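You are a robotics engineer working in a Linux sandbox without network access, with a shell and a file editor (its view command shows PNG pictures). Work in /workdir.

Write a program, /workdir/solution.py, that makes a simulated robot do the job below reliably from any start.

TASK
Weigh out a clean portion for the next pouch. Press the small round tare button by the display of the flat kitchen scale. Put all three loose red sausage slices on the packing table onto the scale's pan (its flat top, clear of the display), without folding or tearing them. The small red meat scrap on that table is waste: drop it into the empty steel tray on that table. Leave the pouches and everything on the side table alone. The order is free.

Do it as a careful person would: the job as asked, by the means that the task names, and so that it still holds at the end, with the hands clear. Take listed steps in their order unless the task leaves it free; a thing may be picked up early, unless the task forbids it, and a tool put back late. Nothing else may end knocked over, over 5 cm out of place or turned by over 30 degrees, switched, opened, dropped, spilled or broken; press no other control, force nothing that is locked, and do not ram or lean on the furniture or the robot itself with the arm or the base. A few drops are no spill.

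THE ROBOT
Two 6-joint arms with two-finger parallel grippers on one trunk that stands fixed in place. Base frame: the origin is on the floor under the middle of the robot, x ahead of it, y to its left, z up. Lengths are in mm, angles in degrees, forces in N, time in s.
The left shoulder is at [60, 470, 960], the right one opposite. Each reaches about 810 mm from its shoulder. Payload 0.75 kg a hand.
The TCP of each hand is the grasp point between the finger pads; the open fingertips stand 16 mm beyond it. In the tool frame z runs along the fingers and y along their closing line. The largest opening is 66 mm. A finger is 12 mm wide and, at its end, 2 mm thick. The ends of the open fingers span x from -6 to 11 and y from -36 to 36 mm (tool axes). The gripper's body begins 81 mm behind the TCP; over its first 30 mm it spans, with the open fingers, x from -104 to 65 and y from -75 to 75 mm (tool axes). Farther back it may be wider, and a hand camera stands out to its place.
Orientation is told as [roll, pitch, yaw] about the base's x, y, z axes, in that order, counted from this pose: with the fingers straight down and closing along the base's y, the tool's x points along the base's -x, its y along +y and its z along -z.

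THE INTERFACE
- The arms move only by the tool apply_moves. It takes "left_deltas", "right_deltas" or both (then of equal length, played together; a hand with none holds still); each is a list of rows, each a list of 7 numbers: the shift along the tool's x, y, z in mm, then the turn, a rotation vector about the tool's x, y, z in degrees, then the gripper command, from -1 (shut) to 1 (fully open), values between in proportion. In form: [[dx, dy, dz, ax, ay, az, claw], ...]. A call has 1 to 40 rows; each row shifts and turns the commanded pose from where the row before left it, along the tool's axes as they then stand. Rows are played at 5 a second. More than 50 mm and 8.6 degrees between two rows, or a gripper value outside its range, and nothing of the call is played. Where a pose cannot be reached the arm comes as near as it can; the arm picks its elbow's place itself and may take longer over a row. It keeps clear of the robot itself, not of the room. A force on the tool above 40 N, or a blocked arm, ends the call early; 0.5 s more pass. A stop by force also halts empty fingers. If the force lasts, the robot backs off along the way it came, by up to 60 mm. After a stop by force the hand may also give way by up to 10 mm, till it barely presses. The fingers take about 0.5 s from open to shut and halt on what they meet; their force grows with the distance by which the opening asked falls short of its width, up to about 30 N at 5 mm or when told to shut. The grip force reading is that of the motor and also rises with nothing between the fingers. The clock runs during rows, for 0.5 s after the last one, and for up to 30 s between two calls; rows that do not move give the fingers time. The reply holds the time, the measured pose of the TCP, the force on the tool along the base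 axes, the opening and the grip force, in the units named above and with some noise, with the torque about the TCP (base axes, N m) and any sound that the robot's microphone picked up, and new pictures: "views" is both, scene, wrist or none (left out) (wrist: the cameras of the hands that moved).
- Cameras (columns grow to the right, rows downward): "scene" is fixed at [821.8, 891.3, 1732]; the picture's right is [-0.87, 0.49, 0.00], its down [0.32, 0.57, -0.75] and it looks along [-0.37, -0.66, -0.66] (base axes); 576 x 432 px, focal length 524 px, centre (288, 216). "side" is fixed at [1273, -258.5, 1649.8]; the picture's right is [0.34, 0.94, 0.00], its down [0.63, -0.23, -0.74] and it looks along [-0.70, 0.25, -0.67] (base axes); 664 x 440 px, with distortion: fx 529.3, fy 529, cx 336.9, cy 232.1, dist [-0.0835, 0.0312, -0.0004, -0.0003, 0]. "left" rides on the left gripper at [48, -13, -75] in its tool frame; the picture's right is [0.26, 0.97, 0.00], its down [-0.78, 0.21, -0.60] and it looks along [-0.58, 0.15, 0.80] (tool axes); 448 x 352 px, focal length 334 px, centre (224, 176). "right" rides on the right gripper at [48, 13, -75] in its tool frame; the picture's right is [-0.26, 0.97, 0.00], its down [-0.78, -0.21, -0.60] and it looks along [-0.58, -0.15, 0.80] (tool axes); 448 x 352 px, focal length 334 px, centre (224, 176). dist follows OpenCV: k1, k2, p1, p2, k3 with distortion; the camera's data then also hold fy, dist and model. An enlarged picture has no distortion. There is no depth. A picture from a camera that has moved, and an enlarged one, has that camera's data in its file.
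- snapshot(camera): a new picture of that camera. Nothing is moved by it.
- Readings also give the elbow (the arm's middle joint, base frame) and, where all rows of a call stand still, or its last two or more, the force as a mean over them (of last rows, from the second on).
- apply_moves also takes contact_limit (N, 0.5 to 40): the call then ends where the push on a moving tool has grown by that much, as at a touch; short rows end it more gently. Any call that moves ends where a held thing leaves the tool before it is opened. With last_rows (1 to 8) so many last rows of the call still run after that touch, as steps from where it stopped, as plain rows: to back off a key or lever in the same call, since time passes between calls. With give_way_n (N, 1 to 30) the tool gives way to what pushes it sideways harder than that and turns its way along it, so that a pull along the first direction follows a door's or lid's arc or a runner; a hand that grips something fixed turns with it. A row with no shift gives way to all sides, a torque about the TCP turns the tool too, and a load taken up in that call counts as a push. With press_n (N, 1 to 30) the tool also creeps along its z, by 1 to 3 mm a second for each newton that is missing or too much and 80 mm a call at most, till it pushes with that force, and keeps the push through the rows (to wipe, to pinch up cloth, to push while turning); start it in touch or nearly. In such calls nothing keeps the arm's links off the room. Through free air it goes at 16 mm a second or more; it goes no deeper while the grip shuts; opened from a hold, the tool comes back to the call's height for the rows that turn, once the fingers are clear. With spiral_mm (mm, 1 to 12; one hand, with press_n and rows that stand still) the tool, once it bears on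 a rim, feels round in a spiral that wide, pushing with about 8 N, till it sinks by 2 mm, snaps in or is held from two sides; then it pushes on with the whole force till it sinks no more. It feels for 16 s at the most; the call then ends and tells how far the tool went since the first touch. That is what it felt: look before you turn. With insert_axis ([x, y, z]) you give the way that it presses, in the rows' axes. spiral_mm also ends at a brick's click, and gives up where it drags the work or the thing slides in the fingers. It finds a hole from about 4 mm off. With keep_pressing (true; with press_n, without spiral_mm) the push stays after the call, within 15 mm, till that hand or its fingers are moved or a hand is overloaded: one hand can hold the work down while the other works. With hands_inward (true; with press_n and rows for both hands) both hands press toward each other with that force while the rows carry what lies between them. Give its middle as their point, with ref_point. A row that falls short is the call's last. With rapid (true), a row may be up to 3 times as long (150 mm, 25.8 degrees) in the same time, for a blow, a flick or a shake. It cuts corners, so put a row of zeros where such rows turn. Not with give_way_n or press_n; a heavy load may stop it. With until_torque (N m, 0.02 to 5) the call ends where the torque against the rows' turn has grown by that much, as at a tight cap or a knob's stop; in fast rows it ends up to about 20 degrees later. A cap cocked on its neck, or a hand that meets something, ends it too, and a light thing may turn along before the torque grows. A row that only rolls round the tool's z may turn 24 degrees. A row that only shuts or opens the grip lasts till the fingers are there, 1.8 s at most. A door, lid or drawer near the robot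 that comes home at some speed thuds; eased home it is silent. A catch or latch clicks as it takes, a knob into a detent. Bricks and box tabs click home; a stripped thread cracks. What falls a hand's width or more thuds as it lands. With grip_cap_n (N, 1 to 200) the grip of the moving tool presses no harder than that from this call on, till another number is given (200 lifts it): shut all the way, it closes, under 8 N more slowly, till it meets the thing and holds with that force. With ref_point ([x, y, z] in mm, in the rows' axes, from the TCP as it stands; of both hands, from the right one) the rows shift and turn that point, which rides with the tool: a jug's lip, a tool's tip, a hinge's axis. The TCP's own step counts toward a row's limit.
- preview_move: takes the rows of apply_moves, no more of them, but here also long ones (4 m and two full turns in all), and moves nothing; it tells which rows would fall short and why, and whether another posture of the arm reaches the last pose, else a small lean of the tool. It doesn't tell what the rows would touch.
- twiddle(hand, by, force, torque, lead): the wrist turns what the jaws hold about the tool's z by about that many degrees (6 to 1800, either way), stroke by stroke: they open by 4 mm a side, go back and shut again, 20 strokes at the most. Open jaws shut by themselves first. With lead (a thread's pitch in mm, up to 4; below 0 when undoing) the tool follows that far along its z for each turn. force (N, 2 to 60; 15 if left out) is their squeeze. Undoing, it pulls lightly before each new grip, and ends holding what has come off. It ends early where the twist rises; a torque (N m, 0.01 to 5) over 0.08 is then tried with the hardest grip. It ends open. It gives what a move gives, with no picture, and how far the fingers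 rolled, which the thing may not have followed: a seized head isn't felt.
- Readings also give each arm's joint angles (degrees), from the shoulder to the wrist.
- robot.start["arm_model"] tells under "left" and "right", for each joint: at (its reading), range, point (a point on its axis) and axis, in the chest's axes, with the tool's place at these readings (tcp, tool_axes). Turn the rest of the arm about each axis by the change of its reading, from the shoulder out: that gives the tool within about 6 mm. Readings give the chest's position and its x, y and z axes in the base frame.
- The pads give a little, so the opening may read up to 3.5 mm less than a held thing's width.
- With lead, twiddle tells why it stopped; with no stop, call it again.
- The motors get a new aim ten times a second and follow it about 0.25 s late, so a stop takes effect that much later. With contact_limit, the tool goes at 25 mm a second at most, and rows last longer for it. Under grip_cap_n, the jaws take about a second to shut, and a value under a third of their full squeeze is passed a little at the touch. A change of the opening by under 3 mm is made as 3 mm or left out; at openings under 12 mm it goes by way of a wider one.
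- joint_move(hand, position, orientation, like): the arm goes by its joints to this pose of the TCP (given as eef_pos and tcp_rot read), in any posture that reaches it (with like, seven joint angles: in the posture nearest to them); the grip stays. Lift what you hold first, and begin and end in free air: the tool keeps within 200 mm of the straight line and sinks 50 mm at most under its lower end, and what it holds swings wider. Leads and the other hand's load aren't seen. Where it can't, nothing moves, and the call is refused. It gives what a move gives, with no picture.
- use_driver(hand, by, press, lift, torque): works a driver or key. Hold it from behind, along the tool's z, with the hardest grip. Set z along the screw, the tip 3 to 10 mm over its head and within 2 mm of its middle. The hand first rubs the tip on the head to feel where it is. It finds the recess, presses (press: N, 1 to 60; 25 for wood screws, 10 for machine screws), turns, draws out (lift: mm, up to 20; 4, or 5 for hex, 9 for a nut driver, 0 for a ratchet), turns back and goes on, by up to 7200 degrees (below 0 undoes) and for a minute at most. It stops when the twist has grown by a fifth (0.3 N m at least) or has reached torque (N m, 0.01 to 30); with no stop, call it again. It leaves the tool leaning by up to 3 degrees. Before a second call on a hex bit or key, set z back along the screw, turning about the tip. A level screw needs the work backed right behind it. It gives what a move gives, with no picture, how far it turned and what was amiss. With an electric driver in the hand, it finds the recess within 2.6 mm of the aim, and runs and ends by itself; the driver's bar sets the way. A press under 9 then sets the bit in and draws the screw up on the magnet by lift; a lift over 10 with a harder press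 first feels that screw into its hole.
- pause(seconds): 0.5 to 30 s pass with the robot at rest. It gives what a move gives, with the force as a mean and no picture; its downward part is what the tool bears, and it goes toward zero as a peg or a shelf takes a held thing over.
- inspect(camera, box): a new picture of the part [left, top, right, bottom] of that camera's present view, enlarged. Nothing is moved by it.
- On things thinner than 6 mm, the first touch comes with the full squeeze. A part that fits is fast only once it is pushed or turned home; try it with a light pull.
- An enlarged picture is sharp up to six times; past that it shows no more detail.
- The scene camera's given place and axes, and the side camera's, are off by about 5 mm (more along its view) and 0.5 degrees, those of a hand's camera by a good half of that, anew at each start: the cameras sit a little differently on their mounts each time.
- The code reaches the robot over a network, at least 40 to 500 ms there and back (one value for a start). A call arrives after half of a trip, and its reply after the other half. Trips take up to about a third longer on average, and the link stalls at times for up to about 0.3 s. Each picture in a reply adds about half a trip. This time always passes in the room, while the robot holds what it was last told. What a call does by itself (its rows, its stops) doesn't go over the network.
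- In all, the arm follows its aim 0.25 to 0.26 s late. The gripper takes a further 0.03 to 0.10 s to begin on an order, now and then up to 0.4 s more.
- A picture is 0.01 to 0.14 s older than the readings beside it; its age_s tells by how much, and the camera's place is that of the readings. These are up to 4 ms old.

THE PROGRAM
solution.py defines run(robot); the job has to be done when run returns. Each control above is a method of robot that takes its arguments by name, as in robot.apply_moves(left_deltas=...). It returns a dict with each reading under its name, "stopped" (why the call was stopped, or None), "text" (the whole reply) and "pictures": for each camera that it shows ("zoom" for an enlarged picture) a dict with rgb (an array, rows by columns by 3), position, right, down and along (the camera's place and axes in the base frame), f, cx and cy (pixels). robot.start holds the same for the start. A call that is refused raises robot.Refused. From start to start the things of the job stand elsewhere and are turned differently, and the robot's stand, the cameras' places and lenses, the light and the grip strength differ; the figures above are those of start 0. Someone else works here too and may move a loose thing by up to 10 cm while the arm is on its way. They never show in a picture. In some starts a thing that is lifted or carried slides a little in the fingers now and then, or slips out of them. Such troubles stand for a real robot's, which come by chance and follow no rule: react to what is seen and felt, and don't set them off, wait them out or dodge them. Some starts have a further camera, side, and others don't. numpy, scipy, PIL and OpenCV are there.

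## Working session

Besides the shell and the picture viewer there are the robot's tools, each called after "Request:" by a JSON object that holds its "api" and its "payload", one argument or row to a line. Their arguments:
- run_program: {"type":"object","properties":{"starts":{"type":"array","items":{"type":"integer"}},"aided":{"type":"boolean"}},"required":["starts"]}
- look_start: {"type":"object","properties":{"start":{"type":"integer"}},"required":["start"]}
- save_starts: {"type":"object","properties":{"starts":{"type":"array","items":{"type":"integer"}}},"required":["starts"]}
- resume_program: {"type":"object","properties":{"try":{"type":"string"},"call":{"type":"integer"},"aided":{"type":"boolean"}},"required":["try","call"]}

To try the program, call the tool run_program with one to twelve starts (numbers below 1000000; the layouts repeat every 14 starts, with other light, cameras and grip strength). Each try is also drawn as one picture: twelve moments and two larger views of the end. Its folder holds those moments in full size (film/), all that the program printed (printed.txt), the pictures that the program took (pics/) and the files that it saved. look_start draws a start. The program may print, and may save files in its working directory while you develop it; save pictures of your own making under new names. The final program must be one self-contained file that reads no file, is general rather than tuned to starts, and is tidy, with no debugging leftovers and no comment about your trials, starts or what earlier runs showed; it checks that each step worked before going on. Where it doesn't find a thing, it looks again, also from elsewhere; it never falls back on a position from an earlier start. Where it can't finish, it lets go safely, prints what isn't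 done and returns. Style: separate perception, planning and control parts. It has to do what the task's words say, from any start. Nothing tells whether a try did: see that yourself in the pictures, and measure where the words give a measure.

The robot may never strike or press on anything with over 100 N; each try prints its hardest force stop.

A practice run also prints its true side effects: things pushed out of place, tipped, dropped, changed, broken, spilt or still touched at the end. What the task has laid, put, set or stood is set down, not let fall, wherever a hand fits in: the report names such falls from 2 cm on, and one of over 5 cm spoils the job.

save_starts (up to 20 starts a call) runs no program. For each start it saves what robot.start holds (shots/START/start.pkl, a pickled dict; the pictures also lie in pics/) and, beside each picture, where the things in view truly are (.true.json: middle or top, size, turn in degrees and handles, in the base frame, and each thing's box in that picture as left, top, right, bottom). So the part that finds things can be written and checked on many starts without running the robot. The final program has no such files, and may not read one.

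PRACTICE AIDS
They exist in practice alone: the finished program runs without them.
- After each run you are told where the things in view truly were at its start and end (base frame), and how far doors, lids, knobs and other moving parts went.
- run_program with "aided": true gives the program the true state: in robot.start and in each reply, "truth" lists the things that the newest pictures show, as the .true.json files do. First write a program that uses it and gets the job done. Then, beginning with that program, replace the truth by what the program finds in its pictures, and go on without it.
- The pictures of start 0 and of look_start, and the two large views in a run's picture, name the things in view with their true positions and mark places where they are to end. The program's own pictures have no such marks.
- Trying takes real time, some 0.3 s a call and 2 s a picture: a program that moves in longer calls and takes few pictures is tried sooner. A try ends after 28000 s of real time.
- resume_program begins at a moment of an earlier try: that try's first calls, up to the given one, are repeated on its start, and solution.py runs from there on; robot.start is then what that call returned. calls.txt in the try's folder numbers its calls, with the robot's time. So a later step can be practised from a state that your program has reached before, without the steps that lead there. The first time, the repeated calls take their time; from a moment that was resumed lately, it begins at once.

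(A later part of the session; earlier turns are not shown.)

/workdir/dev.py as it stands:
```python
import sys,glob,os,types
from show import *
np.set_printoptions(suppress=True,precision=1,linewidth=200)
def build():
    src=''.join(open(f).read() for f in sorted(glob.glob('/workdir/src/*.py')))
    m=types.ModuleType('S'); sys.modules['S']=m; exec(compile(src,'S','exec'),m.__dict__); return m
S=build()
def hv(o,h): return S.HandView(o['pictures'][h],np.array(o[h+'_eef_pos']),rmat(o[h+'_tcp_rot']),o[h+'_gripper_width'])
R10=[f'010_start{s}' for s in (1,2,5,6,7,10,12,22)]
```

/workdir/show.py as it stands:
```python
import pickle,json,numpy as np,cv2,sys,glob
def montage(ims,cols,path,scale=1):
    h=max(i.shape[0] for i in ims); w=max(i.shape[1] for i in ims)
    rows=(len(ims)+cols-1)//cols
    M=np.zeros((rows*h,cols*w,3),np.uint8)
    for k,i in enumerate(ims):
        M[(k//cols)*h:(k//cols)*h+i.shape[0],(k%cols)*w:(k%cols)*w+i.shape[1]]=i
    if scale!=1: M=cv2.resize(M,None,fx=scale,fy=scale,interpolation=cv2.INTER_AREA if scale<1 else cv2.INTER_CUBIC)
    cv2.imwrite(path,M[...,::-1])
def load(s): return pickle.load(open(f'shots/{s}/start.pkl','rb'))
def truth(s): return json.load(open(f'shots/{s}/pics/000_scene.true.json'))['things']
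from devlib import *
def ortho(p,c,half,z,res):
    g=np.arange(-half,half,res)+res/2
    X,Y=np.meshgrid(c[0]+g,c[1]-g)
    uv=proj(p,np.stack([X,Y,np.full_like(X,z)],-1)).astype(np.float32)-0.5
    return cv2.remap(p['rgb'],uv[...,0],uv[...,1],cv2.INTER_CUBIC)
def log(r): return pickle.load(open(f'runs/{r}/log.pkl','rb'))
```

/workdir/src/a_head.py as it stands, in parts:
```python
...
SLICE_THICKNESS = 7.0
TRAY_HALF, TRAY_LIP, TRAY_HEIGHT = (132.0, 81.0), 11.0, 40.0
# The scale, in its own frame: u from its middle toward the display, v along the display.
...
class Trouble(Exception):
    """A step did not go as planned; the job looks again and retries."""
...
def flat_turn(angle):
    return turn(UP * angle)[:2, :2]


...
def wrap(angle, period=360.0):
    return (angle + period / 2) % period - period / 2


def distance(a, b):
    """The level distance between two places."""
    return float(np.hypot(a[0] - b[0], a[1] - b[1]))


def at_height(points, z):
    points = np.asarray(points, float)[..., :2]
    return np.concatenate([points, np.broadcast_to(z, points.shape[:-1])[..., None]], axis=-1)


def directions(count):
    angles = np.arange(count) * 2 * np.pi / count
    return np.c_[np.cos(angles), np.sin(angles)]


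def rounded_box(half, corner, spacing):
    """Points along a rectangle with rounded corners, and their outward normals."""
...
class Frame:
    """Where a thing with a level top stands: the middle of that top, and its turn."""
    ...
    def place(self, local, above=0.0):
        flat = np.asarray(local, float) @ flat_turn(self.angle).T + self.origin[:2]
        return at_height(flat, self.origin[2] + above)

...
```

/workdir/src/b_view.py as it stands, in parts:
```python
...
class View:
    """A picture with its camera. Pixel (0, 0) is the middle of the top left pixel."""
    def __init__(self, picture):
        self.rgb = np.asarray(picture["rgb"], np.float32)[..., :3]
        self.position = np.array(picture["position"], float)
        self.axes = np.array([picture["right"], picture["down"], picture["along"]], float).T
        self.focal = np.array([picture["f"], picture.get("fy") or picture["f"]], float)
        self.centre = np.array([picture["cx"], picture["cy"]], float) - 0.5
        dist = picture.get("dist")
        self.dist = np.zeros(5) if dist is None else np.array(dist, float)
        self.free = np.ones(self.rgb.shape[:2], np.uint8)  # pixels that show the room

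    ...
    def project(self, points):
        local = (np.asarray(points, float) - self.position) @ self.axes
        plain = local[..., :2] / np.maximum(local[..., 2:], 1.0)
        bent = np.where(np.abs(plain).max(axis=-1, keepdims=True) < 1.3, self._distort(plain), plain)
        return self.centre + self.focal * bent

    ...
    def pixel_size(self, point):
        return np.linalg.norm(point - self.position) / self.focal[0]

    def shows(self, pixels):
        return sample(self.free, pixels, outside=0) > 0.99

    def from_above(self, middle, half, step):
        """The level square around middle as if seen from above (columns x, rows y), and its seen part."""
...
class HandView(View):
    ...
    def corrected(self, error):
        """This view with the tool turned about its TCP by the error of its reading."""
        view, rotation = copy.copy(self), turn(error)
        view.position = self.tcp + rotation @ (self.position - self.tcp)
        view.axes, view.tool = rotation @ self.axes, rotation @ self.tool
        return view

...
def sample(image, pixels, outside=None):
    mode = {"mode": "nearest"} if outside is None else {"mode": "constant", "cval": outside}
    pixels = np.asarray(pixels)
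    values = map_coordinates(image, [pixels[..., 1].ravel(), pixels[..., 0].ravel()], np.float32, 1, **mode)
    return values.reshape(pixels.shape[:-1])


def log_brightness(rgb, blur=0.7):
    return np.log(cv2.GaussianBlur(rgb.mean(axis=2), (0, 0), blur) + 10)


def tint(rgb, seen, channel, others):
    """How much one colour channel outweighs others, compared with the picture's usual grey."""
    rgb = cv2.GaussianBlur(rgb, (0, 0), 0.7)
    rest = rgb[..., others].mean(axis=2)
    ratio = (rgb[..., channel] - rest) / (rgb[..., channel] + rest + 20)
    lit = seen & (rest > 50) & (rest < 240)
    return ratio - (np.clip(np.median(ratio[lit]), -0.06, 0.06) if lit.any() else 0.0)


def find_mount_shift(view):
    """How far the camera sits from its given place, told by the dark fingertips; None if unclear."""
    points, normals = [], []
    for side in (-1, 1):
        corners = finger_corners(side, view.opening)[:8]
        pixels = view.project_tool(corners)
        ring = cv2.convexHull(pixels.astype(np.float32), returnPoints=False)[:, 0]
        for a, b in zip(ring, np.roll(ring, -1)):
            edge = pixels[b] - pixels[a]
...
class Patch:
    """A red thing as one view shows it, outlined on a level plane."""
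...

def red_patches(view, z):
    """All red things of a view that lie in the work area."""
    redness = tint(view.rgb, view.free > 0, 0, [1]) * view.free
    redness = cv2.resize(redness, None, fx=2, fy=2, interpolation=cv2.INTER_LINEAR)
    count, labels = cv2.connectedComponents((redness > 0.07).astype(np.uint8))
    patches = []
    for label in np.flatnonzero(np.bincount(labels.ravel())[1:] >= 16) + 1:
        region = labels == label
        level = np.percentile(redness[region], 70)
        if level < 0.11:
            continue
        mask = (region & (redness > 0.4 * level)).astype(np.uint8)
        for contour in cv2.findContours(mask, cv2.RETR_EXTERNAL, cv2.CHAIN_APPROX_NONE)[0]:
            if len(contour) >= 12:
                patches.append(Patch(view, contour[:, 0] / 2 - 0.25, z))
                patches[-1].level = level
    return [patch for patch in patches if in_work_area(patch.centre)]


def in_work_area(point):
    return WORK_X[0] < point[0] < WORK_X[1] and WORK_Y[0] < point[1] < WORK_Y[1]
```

View /workdir/v/a.png

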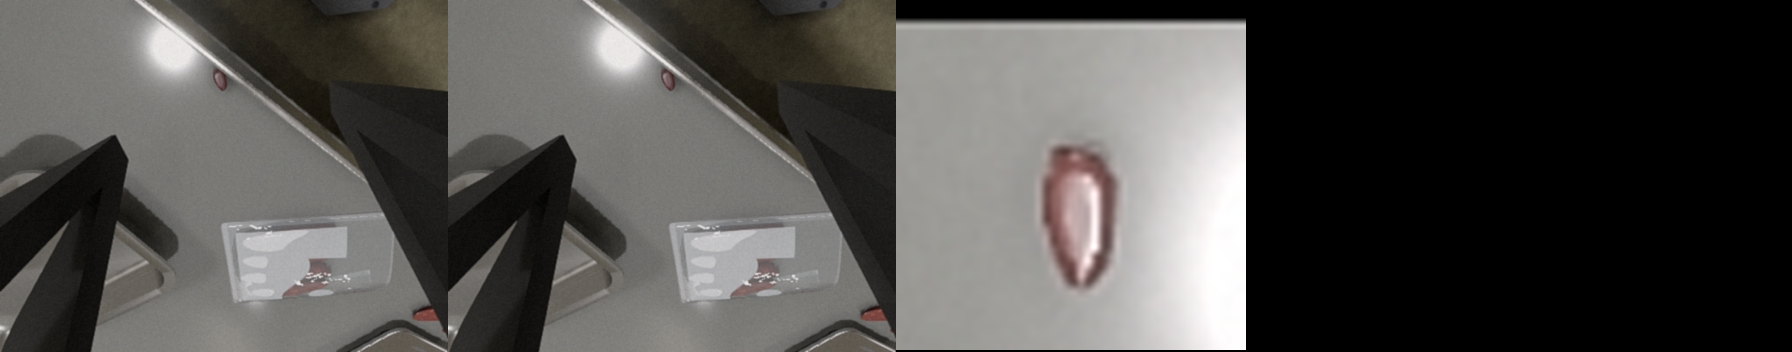

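```bash
cd /workdir && python3 - <<'E'
s=open('src/b_view.py').read()
s=s.replace('''        self.rgb = np.asarray(picture["rgb"], np.float32)[..., :3]
''','''        self.rgb = white_balanced(np.asarray(picture["rgb"], np.float32)[..., :3])
''')
a=s.index("def tint("); b=s.index("def find_mount_shift")
s=s[:a]+'''def white_balanced(rgb):
    """The picture without its colour cast; the steel table counts as grey."""
    pixels = cv2.blur(rgb, (5, 5))[::4, ::4].reshape(-1, 3)
    level = pixels.mean(axis=1, keepdims=True)
    grey = (level[:, 0] > 60) & (level[:, 0] < 230) & (np.ptp(pixels, axis=1) < 0.25 * level[:, 0])
    return rgb / np.median(pixels[grey] / level[grey], axis=0) if grey.sum() > 200 else rgb


'''+s[b:]
a=s.index("def red_patches"); b=s.index("def in_work_area")
s=s[:a].rstrip()+'''

    @property
    def is_slice(self):
        return 45 < self.length < 112 and 17 < self.width < 52 and self.raggedness < 0.085

    @property
    def is_scrap(self):
        return 9 < self.length < 28 and 4 < self.width < 17


def red_outlines(view, z):
    """Pixel outlines of the red regions of a view, with the gaps of highlights closed."""
    red, green, blue = cv2.split(cv2.GaussianBlur(view.rgb, (0, 0), 0.7))
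    redness = (red - green - 0.7 * np.maximum(green - blue, 0)) / (red + green + 20) * view.free
    redness = cv2.resize(redness, None, fx=2, fy=2, interpolation=cv2.INTER_LINEAR)
    pixel = (view.position[2] - z) / view.focal[0] / 2
    disc = cv2.getStructuringElement(cv2.MORPH_ELLIPSE, (2 * int(np.clip(1.5 / pixel, 1, 8)) + 1,) * 2)
    labels = cv2.connectedComponents(cv2.morphologyEx(np.uint8(redness > 0.05), cv2.MORPH_CLOSE, disc))[1]
    for label in np.flatnonzero(np.bincount(labels.ravel())[1:] >= 16) + 1:
        region = labels == label
        level = np.percentile(redness[region], 75)
        if level > 0.085:
            mask = cv2.morphologyEx(np.uint8(region & (redness > 0.4 * level)), cv2.MORPH_CLOSE, disc)
            for contour in cv2.findContours(mask, cv2.RETR_EXTERNAL, cv2.CHAIN_APPROX_NONE)[0]:
                if len(contour) >= 12:
                    yield contour[:, 0] / 2 - 0.25


def touching_slices(patch):
    """The slices that make up a red region, found by cutting its outline at the notches."""
    outline = (patch.outline - patch.centre).astype(np.float32)
    hull = cv2.convexHull(outline)
    depth = np.array([cv2.pointPolygonTest(hull, point, True) for point in outline.tolist()])
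    first = depth.argmin()
    depth, pixels = np.roll(depth, -first), np.roll(patch.pixels, -first, axis=0)
    bays = np.split(np.arange(len(depth)), np.flatnonzero(depth < 0.5))
    notches = [bay[depth[bay].argmax()] for bay in bays if len(bay) and depth[bay].max() > 3.5]
    if len(notches) < 2:
        return []
    arcs = np.split(np.roll(pixels, -notches[0], axis=0), np.array(notches[1:]) - notches[0])
    parts = [Patch(patch.view, arc, patch.z) for arc in arcs if len(arc) >= 12]
    return [part for part in parts if part.is_slice]


def red_patches(view, z):
    """All red things of a view that lie in the work area."""
    patches = []
    for pixels in red_outlines(view, z):
        patch = Patch(view, pixels, z)
        if in_work_area(patch.centre):
            merged = patch.area > 1500 and not patch.is_slice
            patches += (merged and touching_slices(patch)) or [patch]
    return patches


def find_slices(view, z):
    """The loose slices. Those in pouches show as ragged regions between the labels."""
    return [patch for patch in red_patches(view, z) if patch.whole and patch.is_slice]


def find_scraps(view, z):
    """Small red things that are no part of a filled pouch and no mirror image of a slice."""
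    patches = red_patches(view, z)
    large = [patch for patch in patches if patch.length > 35]
    return [patch for patch in patches if patch.whole and patch.is_scrap
            and all(gap_to(other.hull, [patch.centre])[0] > (8 if other.is_slice else 25) for other in large)]


def gap_to(polygon, points):
    """Each point's level distance from a convex polygon, negative inside."""
    normals = directions(72)
    return (np.asarray(points)[..., :2] @ normals.T - (polygon @ normals.T).max(axis=0)).max(axis=-1)


'''+s[b:]
open('src/b_view.py','w').write(s)
E
cat > src/c_fixtures.py <<'E'
def scale_edges():
    """Points on the scale's outline, display and button, their normals and which of these they are."""
    body, display = rounded_box(SCALE_HALF, SCALE_CORNER, 5), rounded_box(DISPLAY_HALF, 0, 2.5)
    ring = directions(24)
    points = np.vstack([body[0], display[0] + DISPLAY_AT, BUTTON_RADIUS * ring + BUTTON_AT])
    part = np.repeat(["body", "display", "button"], [len(body[0]), len(display[0]), len(ring)])
    return points, np.vstack([body[1], display[1], ring]), part


def greenness(rgb):
    red, green, blue = cv2.split(cv2.GaussianBlur(rgb, (0, 0), 0.9))
    return (green - np.maximum(red, blue)) / (green + 20)


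def edge_profiles(view, scale, offsets):
    """For each edge point of the scale: its pixel, its normal there and the edge strength along that."""
    local, normals, part = scale_edges()
    above = np.where(part == "button", BUTTON_HEIGHT / 2, 0.0)
    points = scale.place(local, above)
    pixels = view.project(points)
    tangent = view.project(scale.place(local + normals @ flat_turn(90), above)) - pixels
    across = tangent @ flat_turn(90) / np.linalg.norm(tangent, axis=1, keepdims=True)
    across *= np.sign(((view.project(scale.place(local + normals, above)) - pixels) * across).sum(axis=1))[:, None]
    line = pixels[:, None] + offsets[:, None] * across[:, None]

    def rise(image):
        return sample(image, line + 0.8 * across[:, None]) - sample(image, line - 0.8 * across[:, None])

    light, green = rise(log_brightness(view.rgb)), rise(greenness(view.rgb))
    strength = np.select([part[:, None] == "body", part[:, None] == "display"], [np.abs(light), -5 * green], light)
    return pixels, across, strength * view.shows(line).all(axis=1, keepdims=True)


def find_scale(view, z):
    """The scale's rough place from its pale green display, or None."""
    middle, half, step = np.array([np.mean(WORK_X), np.mean(WORK_Y), z]), np.ptp(WORK_Y) / 2, 1.5
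    image, seen = view.from_above(middle, half, step)
    green, (_, _, part) = greenness(image) * seen * (image.mean(axis=2) > 60), scale_edges()
    best, best_score = None, 0.0
    for threshold in (0.025, 0.04, 0.06):
        mask = cv2.morphologyEx(np.uint8(green > threshold), cv2.MORPH_CLOSE, np.ones((7, 7), np.uint8))
        mask = cv2.morphologyEx(mask, cv2.MORPH_OPEN, np.ones((5, 5), np.uint8))
        for contour in cv2.findContours(mask, cv2.RETR_EXTERNAL, cv2.CHAIN_APPROX_NONE)[0]:
            centre, size, angle = cv2.minAreaRect(contour)
            size, centre = np.array(size) * step, middle[:2] - half + np.array(centre) * step
            if not (42 < size.max() < 80 and 13 < size.min() < 38 and in_work_area(centre)):
                continue
            angle += 90 * (size[0] > size[1])
            reach = 4 / view.pixel_size(at_height(centre, z))
            for guess in angle + np.add.outer([0, 180], np.arange(-12, 13, 3)).ravel():
                scale = Frame(at_height(centre - flat_turn(guess) @ DISPLAY_AT, z), guess)
                strength = edge_profiles(view, scale, np.linspace(-reach, reach, 9))[2]
                found = np.tanh(strength.max(axis=1) / 0.15)
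                score = found[part == "body"].mean() + found[part == "button"].mean() / 2
                if score > best_score:
                    best, best_score = scale, score
    return best if best_score > 0.35 else None


def fit_scale(views, scale, error):
    """Fits the scale's edges in hand views; gives its place and the error of the tool's turn reading."""
    local, _, part = scale_edges()
    above = np.where(part == "button", BUTTON_HEIGHT / 2, 0.0)
    start = np.r_[scale.origin, scale.angle, error]
    spread = np.array([30, 30, 8, 10, 3, 3, 2.5])
    state = start
    for reach in (10, 6, 4, 3, 2.5):
        offsets, matches = np.arange(-reach, reach + 0.1, 0.25), []
        for view in views:
            pixels, across, strength = edge_profiles(view.corrected(state[4:]), Frame(state[:3], state[3]), offsets)
            strength = strength * np.exp(-0.5 * (offsets / reach) ** 2)
            clear = strength.max(axis=1) > 0.025
            matches.append((view, clear, across, pixels + across * offsets[strength.argmax(axis=1), None]))

        def misses(guess):
            points = Frame(guess[:3], guess[3]).place(local, above)
            return np.concatenate([((view.corrected(guess[4:]).project(points) - edge) * across).sum(axis=1)[clear]
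                                   for view, clear, across, edge in matches])

        state = least_squares(lambda guess: np.r_[misses(guess), (guess - start) / spread], state,
                              loss="cauchy", f_scale=max(0.7, reach / 5)).x
    if np.sum(np.abs(misses(state)) < 1.5) < 50 * len(views):
        raise Trouble("the scale's edges are not clear")
    return Frame(state[:3], state[3]), state[4:]


def line_strengths(brightness, seen):
    """How clearly an edge runs along the columns, and along the rows, at each pixel."""
    along_x = np.abs(cv2.Sobel(brightness, cv2.CV_32F, 1, 0, scale=1 / 8))
    along_y = np.abs(cv2.Sobel(brightness, cv2.CV_32F, 0, 1, scale=1 / 8))
    seen = cv2.erode(np.uint8(seen), np.ones((5, 5), np.uint8))
    return (np.tanh(np.maximum(along_x - 1.5 * along_y, 0) / 0.04) * seen,
            np.tanh(np.maximum(along_y - 1.5 * along_x, 0) / 0.04) * seen)


def find_tray(view, z, scale):
    """The tray, told by the outer and inner edges of its lip; gives its place and a score up to 1."""
    middle, half, step = np.array([np.mean(WORK_X), np.mean(WORK_Y), z]), np.ptp(WORK_Y) / 2 + 60, 3.0
    image, seen = view.from_above(middle, half, step)
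    brightness, size = log_brightness(image, 0.6), seen.shape
    pivot = ((size[1] - 1) / 2, (size[0] - 1) / 2)
    grid = (np.dstack(np.meshgrid(np.arange(size[1]), np.arange(size[0]))) - pivot) * step
    best, best_score = None, 0.0
    for angle in np.arange(0, 180, 3.0):
        warp = cv2.getRotationMatrix2D(pivot, angle, 1.0)
        edges = line_strengths(cv2.warpAffine(brightness, warp, size[::-1]),
                               cv2.warpAffine(np.uint8(seen), warp, size[::-1], flags=cv2.INTER_NEAREST))
        sides = []
        for axis in (0, 1):
            run = int(2 * (TRAY_HALF[1 - axis] - 25) / step) | 1
            lines = cv2.blur(cv2.dilate(edges[axis], np.ones((3, 1) if axis else (1, 3), np.uint8)),
                             (run, 1) if axis else (1, run))
            for sign in (-1, 1):
                outer, inner = (np.roll(lines, sign * round((TRAY_HALF[axis] - inset) / step), 1 - axis)
                                for inset in (0, TRAY_LIP))
                sides.append((outer + inner) / 2)
        places = middle[:2] + grid @ flat_turn(angle).T
        score = (np.mean(sides, axis=0) + np.min(sides, axis=0)) / 2
        score *= (places[..., 0] > WORK_X[0] + TRAY_HALF[1]) & (places[..., 1] > WORK_Y[0] + TRAY_HALF[1])
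        if scale is not None:
            score *= np.linalg.norm(places - scale.origin[:2], axis=-1) > SCALE_HALF[1] + TRAY_HALF[1]
        index = np.unravel_index(score.argmax(), size)
        if score[index] > best_score:
            best, best_score = Frame(at_height(places[index], z), angle), float(score[index])
    return best, best_score


def find_rims(view, z):
    """The table's raised near and right edges as (x, y); None for one that is not seen."""
    middle, half, step = np.array([np.mean(WORK_X), -50.0, z]), 600.0, 3.0
    image, seen = view.from_above(middle, half, step)
    edges = line_strengths(log_brightness(image, 0.6), seen)
    rims = []
    for axis, (low, high), (first, last) in ((0, (WORK_X[0], 450), (-400, 450)), (1, (WORK_Y[0], -330), (380, 950))):
        places, others = (middle[k] - half + step * np.arange(seen.shape[0]) for k in (axis, 1 - axis))
        stretch = (others > first) & (others < last)
        lines = cv2.dilate(edges[axis].T if axis else edges[axis], np.ones((1, 3), np.uint8))[stretch]
        shown = (seen.T if axis else seen)[stretch].sum(axis=0)
        score = lines.sum(axis=0) / np.maximum(shown, 0.75 * stretch.sum()) * (places > low) * (places < high)
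        clear = np.flatnonzero(score > max(0.45, 0.85 * score.max()))
        rims.append(places[clear[-1]] - step if len(clear) else None)
    return rims


E
cat > /tmp/a.py <<'E'
import sys; sys.path.insert(0,'/workdir')
from dev import *
import time
def tr(s):
    T=sum([json.load(open(f))['things'] for f in glob.glob(f'shots/{s}/pics/*.true.json')],[])
    g=lambda n:[t for t in T if t['name']==n]
    return g
for s in range(34):
    st=load(s); g=tr(s); pan=np.array(g('kitchen scale pan')[0]['top']); off=pan[:2]-[527,230]; msg=f'{s:2d}'
    for cam in('scene','side'):
        v=S.View(st['pictures'][cam]); t0=time.time()
        sc=S.find_scale(v,868); ty,q=S.find_tray(v,890,sc); rm=S.find_rims(v,877); sl=S.find_slices(v,853.5); sp=S.find_scraps(v,852.5); T=g('steel tray')[0]
        I=lambda a:' '.join(f'{x:4.0f}' for x in a)
        msg+=' | '+('sc'+I([*(sc.origin[:2]-pan[:2]-[18,0]),S.wrap(sc.angle)]) if sc else 'sc     none     ')+f' tr{I([*(ty.origin[:2]-T["centre"][:2]),S.wrap(ty.angle-T["yaw"],180)])} {q:.2f} rim{I([(r if r is not None else np.nan)-o for r,o in zip(rm,off)])} sl{len(sl)} sp{[round(S.distance(p.centre,g("sausage scrap")[0]["centre"])) for p in sp]}'.ljust(52)
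    print(msg)
print(time.time()-t0)
E
python3 /tmp/a.py
```

```text
 0 | sc  10   -3    0 tr  13   58    0 0.79 rim 328 -452 sl0 sp[11]       | sc  -1   12   -3 tr  36   18    0 0.93 rim 334 -437 sl3 sp[6]       
 1 | sc     none      tr  29   22    0 0.96 rim 322 -433 sl3 sp[]         | sc     none      tr  -7   49    0 0.74 rim 298 -412 sl3 sp[3]       
 2 | sc     none      tr  20   35    1 0.78 rim 316 -460 sl2 sp[12]       | sc     none      tr -28    3    1 0.96 rim 301 -442 sl3 sp[1]       
 3 | sc  11    4   -3 tr   2   49    2 0.92 rim 319 -416 sl3 sp[]         | sc  -2   -5    0 tr -29   -2    2 0.95 rim 301 -446 sl3 sp[1010]    
 4 | sc   2   13   -1 tr  26   32   -1 0.98 rim 313 -433 sl3 sp[7]        | sc     none      tr  17   30   -1 0.94 rim 304 -445 sl3 sp[9]       
 5 | sc  -6   -4    0 tr -34   -3    0 0.96 rim 298 -445 sl3 sp[]         | sc  -3    4   -3 tr  20   63    3 0.83 rim 319 -436 sl3 sp[5]       
 6 | sc  -4   -8    0 tr  31   28   -2 0.89 rim 307 -448 sl2 sp[11]       | sc  -2    2    0 tr   7   -7    1 0.98 rim 307 -445 sl3 sp[2]       
 7 | sc -19   18   -3 tr  27  -10   -1 0.93 rim 310 -442 sl3 sp[]         | sc  -1    7    0 tr  56   42   -1 0.84 rim 313 -433 sl2 sp[]        
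 8 | sc -11    3    0 tr   3   54    2 0.85 rim 304 -409 sl3 sp[14]       | sc   3    2   -3 tr  12    3   -1 0.98 rim 313 -445 sl3 sp[3]       
 9 | sc   1    3   -3 tr  41   12   -1 0.91 rim 334 -445 sl3 sp[5]        | sc     none      tr   9   82    2 0.75 rim 313 -439 sl2 sp[5]       
10 | sc  -3   -7   -3 tr   7  -41    0 0.86 rim 313 -385 sl3 sp[5]        | sc     none      tr   4   76    0 0.80 rim 316 -400 sl2 sp[]        
11 | sc  16   -8    0 tr  20    9    1 0.93 rim 356 -443 sl3 sp[22]       | sc  -3   -8   -3 tr  22   31    4 0.81 rim 302 -476 sl3 sp[]        
12 | sc  -3   19    0 tr  -4   36    3 0.83 rim 307 -404 sl3 sp[]         | sc  -8   11    0 tr  23   12    0 0.96 rim 316 -440 sl3 sp[8]       
13 | sc  21   -7   -6 tr  11  -15   -2 0.97 rim 334 -454 sl3 sp[17]       | sc     none      tr   8   14    1 0.81 rim 316 -427 sl2 sp[]        
14 | sc  -4   14   -3 tr   4    2    0 0.98 rim 304 -434 sl3 sp[9]        | sc  -3    7    0 tr  28   35    0 0.97 rim 307 -425 sl3 sp[4]       
15 | sc  -2    8   -3 tr   2   -2    0 1.00 rim 301 -445 sl3 sp[8]        | sc   7    5    3 tr  17   73    0 0.76 rim 322 -427 sl2 sp[]        
16 | sc  -4    6   -3 tr  25   65    4 0.83 rim 322 -433 sl2 sp[]         | sc   2   10    0 tr  35   23    1 0.93 rim 331 -436 sl3 sp[7]       
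17 | sc     none      tr  25   39   -1 0.91 rim 310 -443 sl3 sp[]         | sc     none      tr -41  -18   -1 0.86 rim 298 -443 sl3 sp[9]       
18 | sc -19   16   -1 tr  16   18   -1 0.95 rim 289 -439 sl3 sp[12]       | sc   1    3    0 tr  21   54    2 0.85 rim 310 -409 sl3 sp[2]       
19 | sc   5   18   -3 tr  30   14    0 0.91 rim 313 -430 sl3 sp[14]       | sc     none      tr -27   55    0 0.82 rim 298 -436 sl3 sp[]        
20 | sc   1    8   -3 tr  10   -3    1 0.98 rim 310 -442 sl3 sp[3]        | sc  -2   -1    0 tr  20   27    1 0.94 rim 325 -445 sl3 sp[6]       
21 | sc     none      tr -16   51   -1 0.77 rim 301 -451 sl2 sp[19]       | sc   2    8   -3 tr  36   18   -1 0.92 rim 313 -436 sl3 sp[3]       
22 | sc  -8   -3    3 tr -26   -6   -1 0.96 rim 301 -439 sl3 sp[4]        | sc   4    5    0 tr  35   61    2 0.86 rim 337 -433 sl3 sp[6]       
23 | sc -13   -1   -3 tr  28  -21    2 0.91 rim 319 -451 sl3 sp[17]       | sc     none      tr  -9   40   -1 0.73 rim 313 -442 sl3 sp[]        
24 | sc  -2   -8    0 tr  27   37    3 0.87 rim 322 -427 sl3 sp[]         | sc   2    4    0 tr  27   -9   -3 0.96 rim 310 -442 sl3 sp[]        
25 | sc   0    8    2 tr  -8  -20    1 0.92 rim 302 -437 sl2 sp[9]        | sc  12   -5   -3 tr  34  -18   -2 0.94 rim 317 -449 sl3 sp[8]       
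26 | sc   0  -10    0 tr  -5  -14    0 0.98 rim 310 -455 sl3 sp[11]       | sc  -1    1    0 tr  26  -10    0 0.96 rim 310 -443 sl3 sp[]        
27 | sc -15    8   -3 tr  19   14   -2 0.93 rim 286 -439 sl3 sp[24]       | sc   0    5   -3 tr  -7   56   -2 0.81 rim 310 -433 sl3 sp[]        
28 | sc   2    6    0 tr  23   22    0 0.94 rim 313 -431 sl3 sp[8]        | sc  -3    2   -0 tr   2   -4    0 0.99 rim 301 -443 sl3 sp[2]       
29 | sc -11   -3   -1 tr -10   -8    0 0.99 rim 298 -442 sl3 sp[7]        | sc   2   11   -3 tr  35   31    0 0.96 rim 328 -433 sl3 sp[]        
30 | sc -11    2    0 tr  -3   -4    1 0.98 rim 295 -439 sl3 sp[7]        | sc  -3    1    0 tr  34   29    1 0.94 rim 307 -445 sl3 sp[5]       
31 | sc   4   -5    0 tr  27    7    2 0.93 rim 316 -443 sl3 sp[5]        | sc     none      tr  33   38    2 0.93 rim 331 -440 sl3 sp[7]       
32 | sc     none      tr  55   42   -1 0.91 rim 328 -439 sl3 sp[]         | sc  -1    0    0 tr  19   66    2 0.79 rim 322 -448 sl1 sp[6]       
33 | sc   2    4    0 tr -21   -5    0 0.97 rim 304 -442 sl3 sp[]         | sc   2   -2    0 tr  24    3    0 0.95 rim 310 -445 sl3 sp[]        
0.8287699222564697
```

```bash
cd /workdir && cat > /tmp/a.py <<'E'
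import sys; sys.path.insert(0,'/workdir')
from dev import *
ims=[]
for s,cam in((0,'scene'),(0,'side'),(9,'side'),(1,'scene'),(3,'side'),(15,'scene')):
    st=load(s); T=[t for f in glob.glob(f'shots/{s}/pics/*.true.json') for t in json.load(open(f))['things'] if t['name']=='steel tray'][0]
    v=S.View(st['pictures'][cam]); c=np.array([*T['centre'][:2],890.]); im,_=v.from_above(c,200,1); im=np.clip(im,0,255).astype(np.uint8).copy()
    for p in S.Frame(c,T['yaw']).place(S.rounded_box(S.TRAY_HALF,20,12)[0]): cv2.circle(im,tuple((p[:2]-c[:2]+200).astype(int).tolist()),1,(255,0,0),-1)
    ims.append(im)
for s,cam in((1,'scene'),(1,'side'),(2,'scene'),(17,'scene'),(17,'side'),(9,'side')):
    st=load(s); T=[t for f in glob.glob(f'shots/{s}/pics/*.true.json') for t in json.load(open(f))['things'] if t['name']=='kitchen scale pan'][0]
    v=S.View(st['pictures'][cam]); c=np.array(T['top'])+[70.,0,0]; im,_=v.from_above(c,100,1); g=S.greenness(im)
    ims.append(np.clip(np.vstack([im,np.dstack([g*2500+50]*3)]),0,255).astype(np.uint8))
a=np.hstack(ims[:3]);b=np.hstack(ims[3:6]);c=np.hstack(ims[6:])
montage([a,b,c],1,'v/a.png',1)
E
python3 /tmp/a.py
```

```text
(no output)
```

View /workdir/v/a.png

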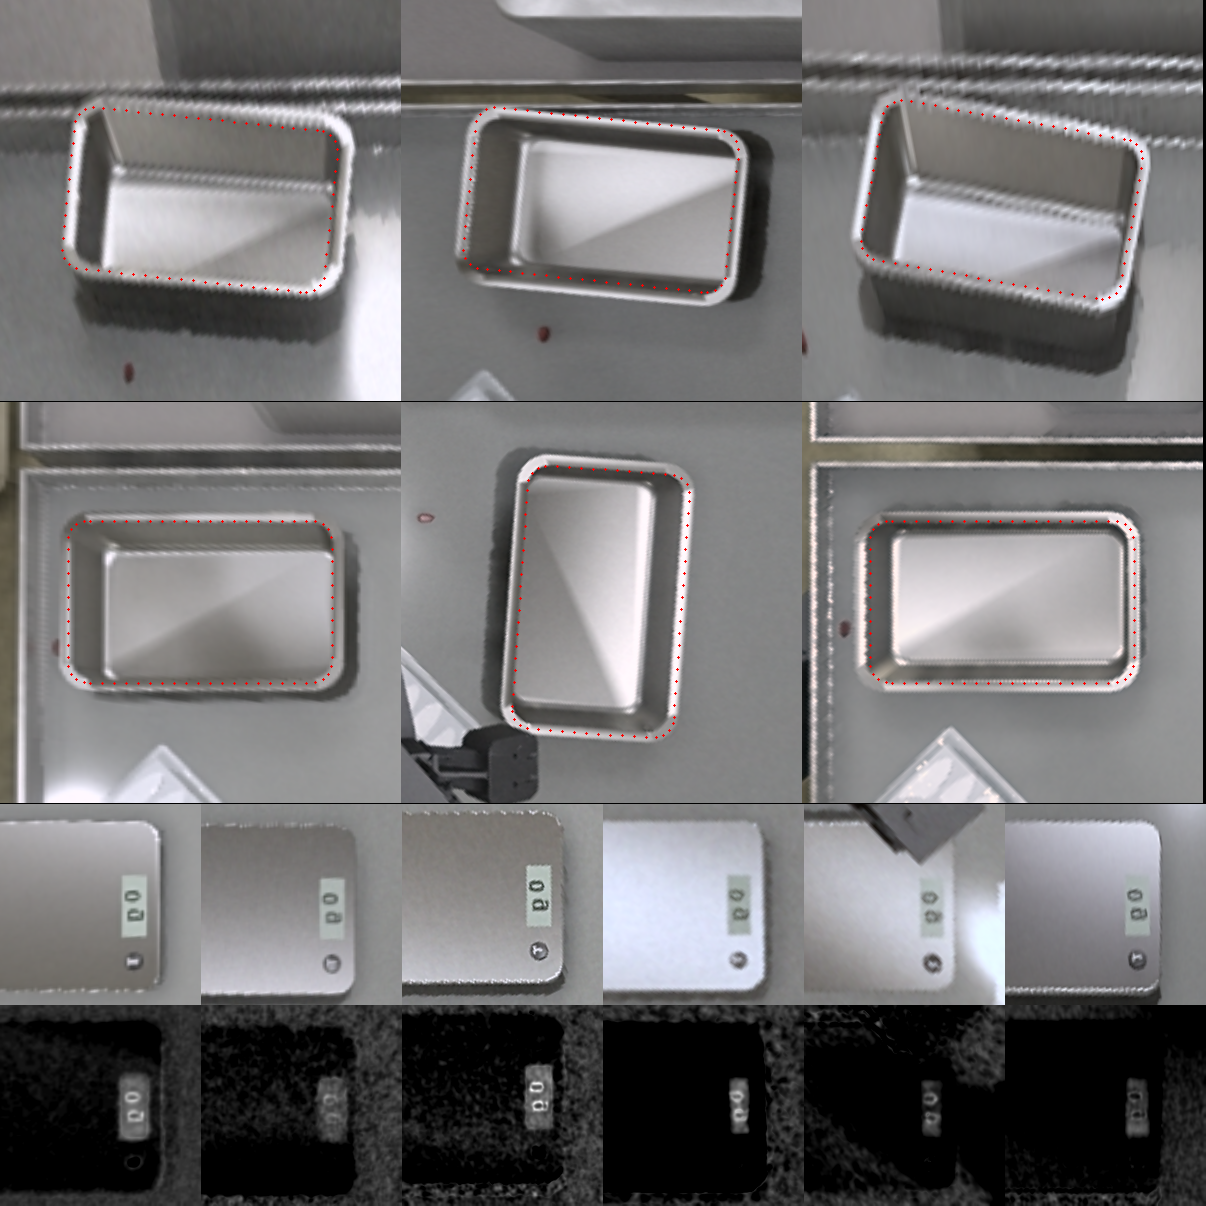

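```bash
cd /workdir && python3 - <<'E'
s=open('src/a_head.py').read()
s=s.replace("(132.0, 81.0), 11.0, 40.0","(142.0, 91.0), 10.0, 40.0")
open('src/a_head.py','w').write(s)
s=open('src/c_fixtures.py').read()
s=s.replace("return (green - np.maximum(red, blue)) / (green + 20)","return (green - (red + blue) / 2) / (green + 20)")
s=s.replace('''    green, (_, _, part) = greenness(image) * seen * (image.mean(axis=2) > 60), scale_edges()
''','''    green = np.uint8(np.clip(128 + 1000 * greenness(image), 0, 255))
    green = (green.astype(float) - cv2.medianBlur(green, 45)) / 1000 * seen * (image.mean(axis=2) > 60)
    part = scale_edges()[2]
''').replace("(0.025, 0.04, 0.06)","(0.02, 0.035, 0.055)")
open('src/c_fixtures.py','w').write(s)
E
cat > t_fixed.py <<'E'
from dev import *
def tr(s):
    T=sum([json.load(open(f))['things'] for f in glob.glob(f'shots/{s}/pics/*.true.json')],[])
    return lambda n:[t for t in T if t['name']==n]
N=0;Q=[];E=[]
for s in sorted(int(d) for d in os.listdir('shots')):
    st=load(s); g=tr(s); pan=np.array(g('kitchen scale pan')[0]['top']); off=pan[:2]-[527,230]
    for cam in('scene','side'):
        if cam not in st['pictures']: continue
        v=S.View(st['pictures'][cam]); N+=1
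        sc=S.find_scale(v,868); ty,q=S.find_tray(v,890,sc); rm=S.find_rims(v,877); sl=S.find_slices(v,853.5); sp=S.find_scraps(v,852.5); T=g('steel tray')[0]; m=[]
        if sc is None: m.append('no scale')
        elif S.distance(sc.origin,pan[:2]+[18,0])>30 or abs(S.wrap(sc.angle))>7: m.append(f'scale {sc}')
        e=ty.origin[:2]-T['centre'][:2]; Q.append(q); E.append(np.hypot(*e))
        if np.hypot(*e)>28 or abs(S.wrap(ty.angle-T['yaw'],180))>5: m.append(f'tray {e} {q:.2f}')
        if None in rm or abs(rm[0]-off[0]-305)>25 or abs(rm[1]-off[1]+442)>25: m.append(f'rim {rm} {off}')
        if len(sl)!=3: m.append(f'{len(sl)} slices')
        f=[p.centre for p in sp if not g('sausage scrap') or S.distance(p.centre,g('sausage scrap')[0]['centre'])>35]
        if f: m.append(f'false scrap {f}')
        if m: print(s,cam,*m)
print(N,np.percentile(np.array(Q)*100,[0,5,50]),np.percentile(E,[50,90,100]))
E
python3 t_fixed.py
```

```text
0 scene 0 slices
0 side rim [np.float64(334.0), np.float64(-437.0)] [0. 0.]
1 side rim [np.float64(298.0), np.float64(-362.0)] [ 0. 50.]
2 scene 2 slices
3 scene rim [np.float64(319.0), np.float64(-416.0)] [0. 0.]
3 side false scrap [array([672.5, 687.8])]
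6 scene 2 slices
7 side 2 slices
8 scene rim [np.float64(304.0), np.float64(-359.0)] [ 0. 50.]
9 scene rim [np.float64(334.0), np.float64(-395.0)] [ 0. 50.]
9 side 2 slices
10 scene rim [np.float64(313.0), np.float64(-335.0)] [ 0. 50.]
10 side scale Frame(origin=array([199.6, 376. , 868. ]), angle=np.float64(351.0)) rim [np.float64(316.0), np.float64(-350.0)] [ 0. 50.] 2 slices
11 scene rim [np.float64(406.0), np.float64(-443.0)] [50.  0.]
11 side rim [np.float64(352.0), np.float64(-476.0)] [50.  0.]
12 scene tray [-0.9 35.7] 0.92 rim [np.float64(307.0), np.float64(-404.0)] [0. 0.]
13 scene tray [ 23.1 -16.2] 0.97 rim [np.float64(334.0), np.float64(-404.0)] [ 0. 50.]
13 side 2 slices
15 side 2 slices
16 scene 2 slices
16 side rim [np.float64(331.0), np.float64(-386.0)] [ 0. 50.]
18 side rim [np.float64(310.0), np.float64(-359.0)] [ 0. 50.]
21 scene scale Frame(origin=array([183. , 624.4, 868. ]), angle=np.float64(313.53120040893555)) 2 slices
22 side rim [np.float64(337.0), np.float64(-383.0)] [ 0. 50.]
23 scene no scale
25 scene 2 slices
31 scene scale Frame(origin=array([ 647.1, -193.1,  868. ]), angle=np.float64(182.90972137451172)) tray [-36. 431.] 0.70
31 side rim [np.float64(331.0), np.float64(-440.0)] [0. 0.]
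32 side 1 slices
68 [69.6 86.2 96.1] [  9.4  17.8 432.5]
```

```bash
cd /workdir && python3 - <<'E'
s=open('src/c_fixtures.py').read()
a=s.index("def find_rims")
s=s[:a]+'''def find_rims(view, z):
    """The bright crests of the table's near and right rim as (x, y); None for one that is not seen."""
    middle, half, step = np.array([np.mean(WORK_X), -50.0, z]), 600.0, 3.0
    image, seen = view.from_above(middle, half, step)
    brightness, rims = log_brightness(image, 0.6), []
    for axis, (low, high), (first, last) in ((0, (WORK_X[0], 450), (-400, 300)), (1, (WORK_Y[0], -330), (380, 850))):
        places, others = (middle[k] - half + step * np.arange(seen.shape[0]) for k in (axis, 1 - axis))
        stretch = (others > first) & (others < last)
        strip, shown = ((array.T if axis else array)[stretch] for array in (brightness, seen))
        crest = cv2.morphologyEx(cv2.blur(strip, (1, 9)), cv2.MORPH_TOPHAT, np.ones((1, 7), np.uint8))
        score = np.median(crest * shown, axis=0) * (places > low) * (places < high)
        peaks = (score >= np.roll(score, 1)) & (score >= np.roll(score, -1)) & (score > max(0.04, 0.5 * score.max()))
        rims.append(float(places[peaks][-1]) if peaks.any() else None)
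    return rims


'''
open('src/c_fixtures.py','w').write(s)
E
python3 t_fixed.py | grep -E "rim|^68"; cat > /tmp/a.py <<'E'
import sys; sys.path.insert(0,'/workdir')
from dev import *
ims=[]
for s,cam in((31,'scene'),(21,'scene'),(23,'scene'),(10,'side'),(0,'scene'),(32,'side')):
    st=load(s); T=[t for f in glob.glob(f'shots/{s}/pics/*.true.json') for t in json.load(open(f))['things'] if t['name']=='kitchen scale pan'][0]
    v=S.View(st['pictures'][cam]); c=np.array(T['top'])-[20.,0,0]; im,_=v.from_above(c,180,1.2); g=S.greenness(im); im=np.clip(im,0,255).astype(np.uint8).copy()
    for p in S.red_patches(v,868): cv2.polylines(im,[((p.outline-c[:2]+180)/1.2).astype(np.int32)],True,(0,255,0) if p.is_slice else (0,0,255))
    ims.append(np.clip(np.vstack([im,np.dstack([g*2500+50]*3)]),0,255).astype(np.uint8))
montage(ims,6,'v/a.png',1)
E
python3 /tmp/a.py
```

```text
2 side rim [None, -395.0] [ 0. 50.]
5 scene rim [None, -398.0] [ 0. 50.]
6 side rim [304.0, -422.0] [ 0. 50.]
7 scene rim [277.0, -395.0] [ 0. 50.]
10 scene rim [307.0, None] [ 0. 50.]
10 side scale Frame(origin=array([199.6, 376. , 868. ]), angle=np.float64(351.0)) rim [304.0, -344.0] [ 0. 50.] 2 slices
11 side rim [346.0, -476.0] [50.  0.]
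12 scene tray [-0.9 35.7] 0.92 rim [307.0, -410.0] [0. 0.]
22 scene rim [None, -416.0] [ 0. 50.]
23 scene no scale rim [289.0, -428.0] [ 0. 50.]
26 scene rim [307.0, -482.0] [0. 0.]
33 scene rim [None, -398.0] [ 0. 50.]
68 [69.6 86.2 96.1] [  9.4  17.8 432.5]
```

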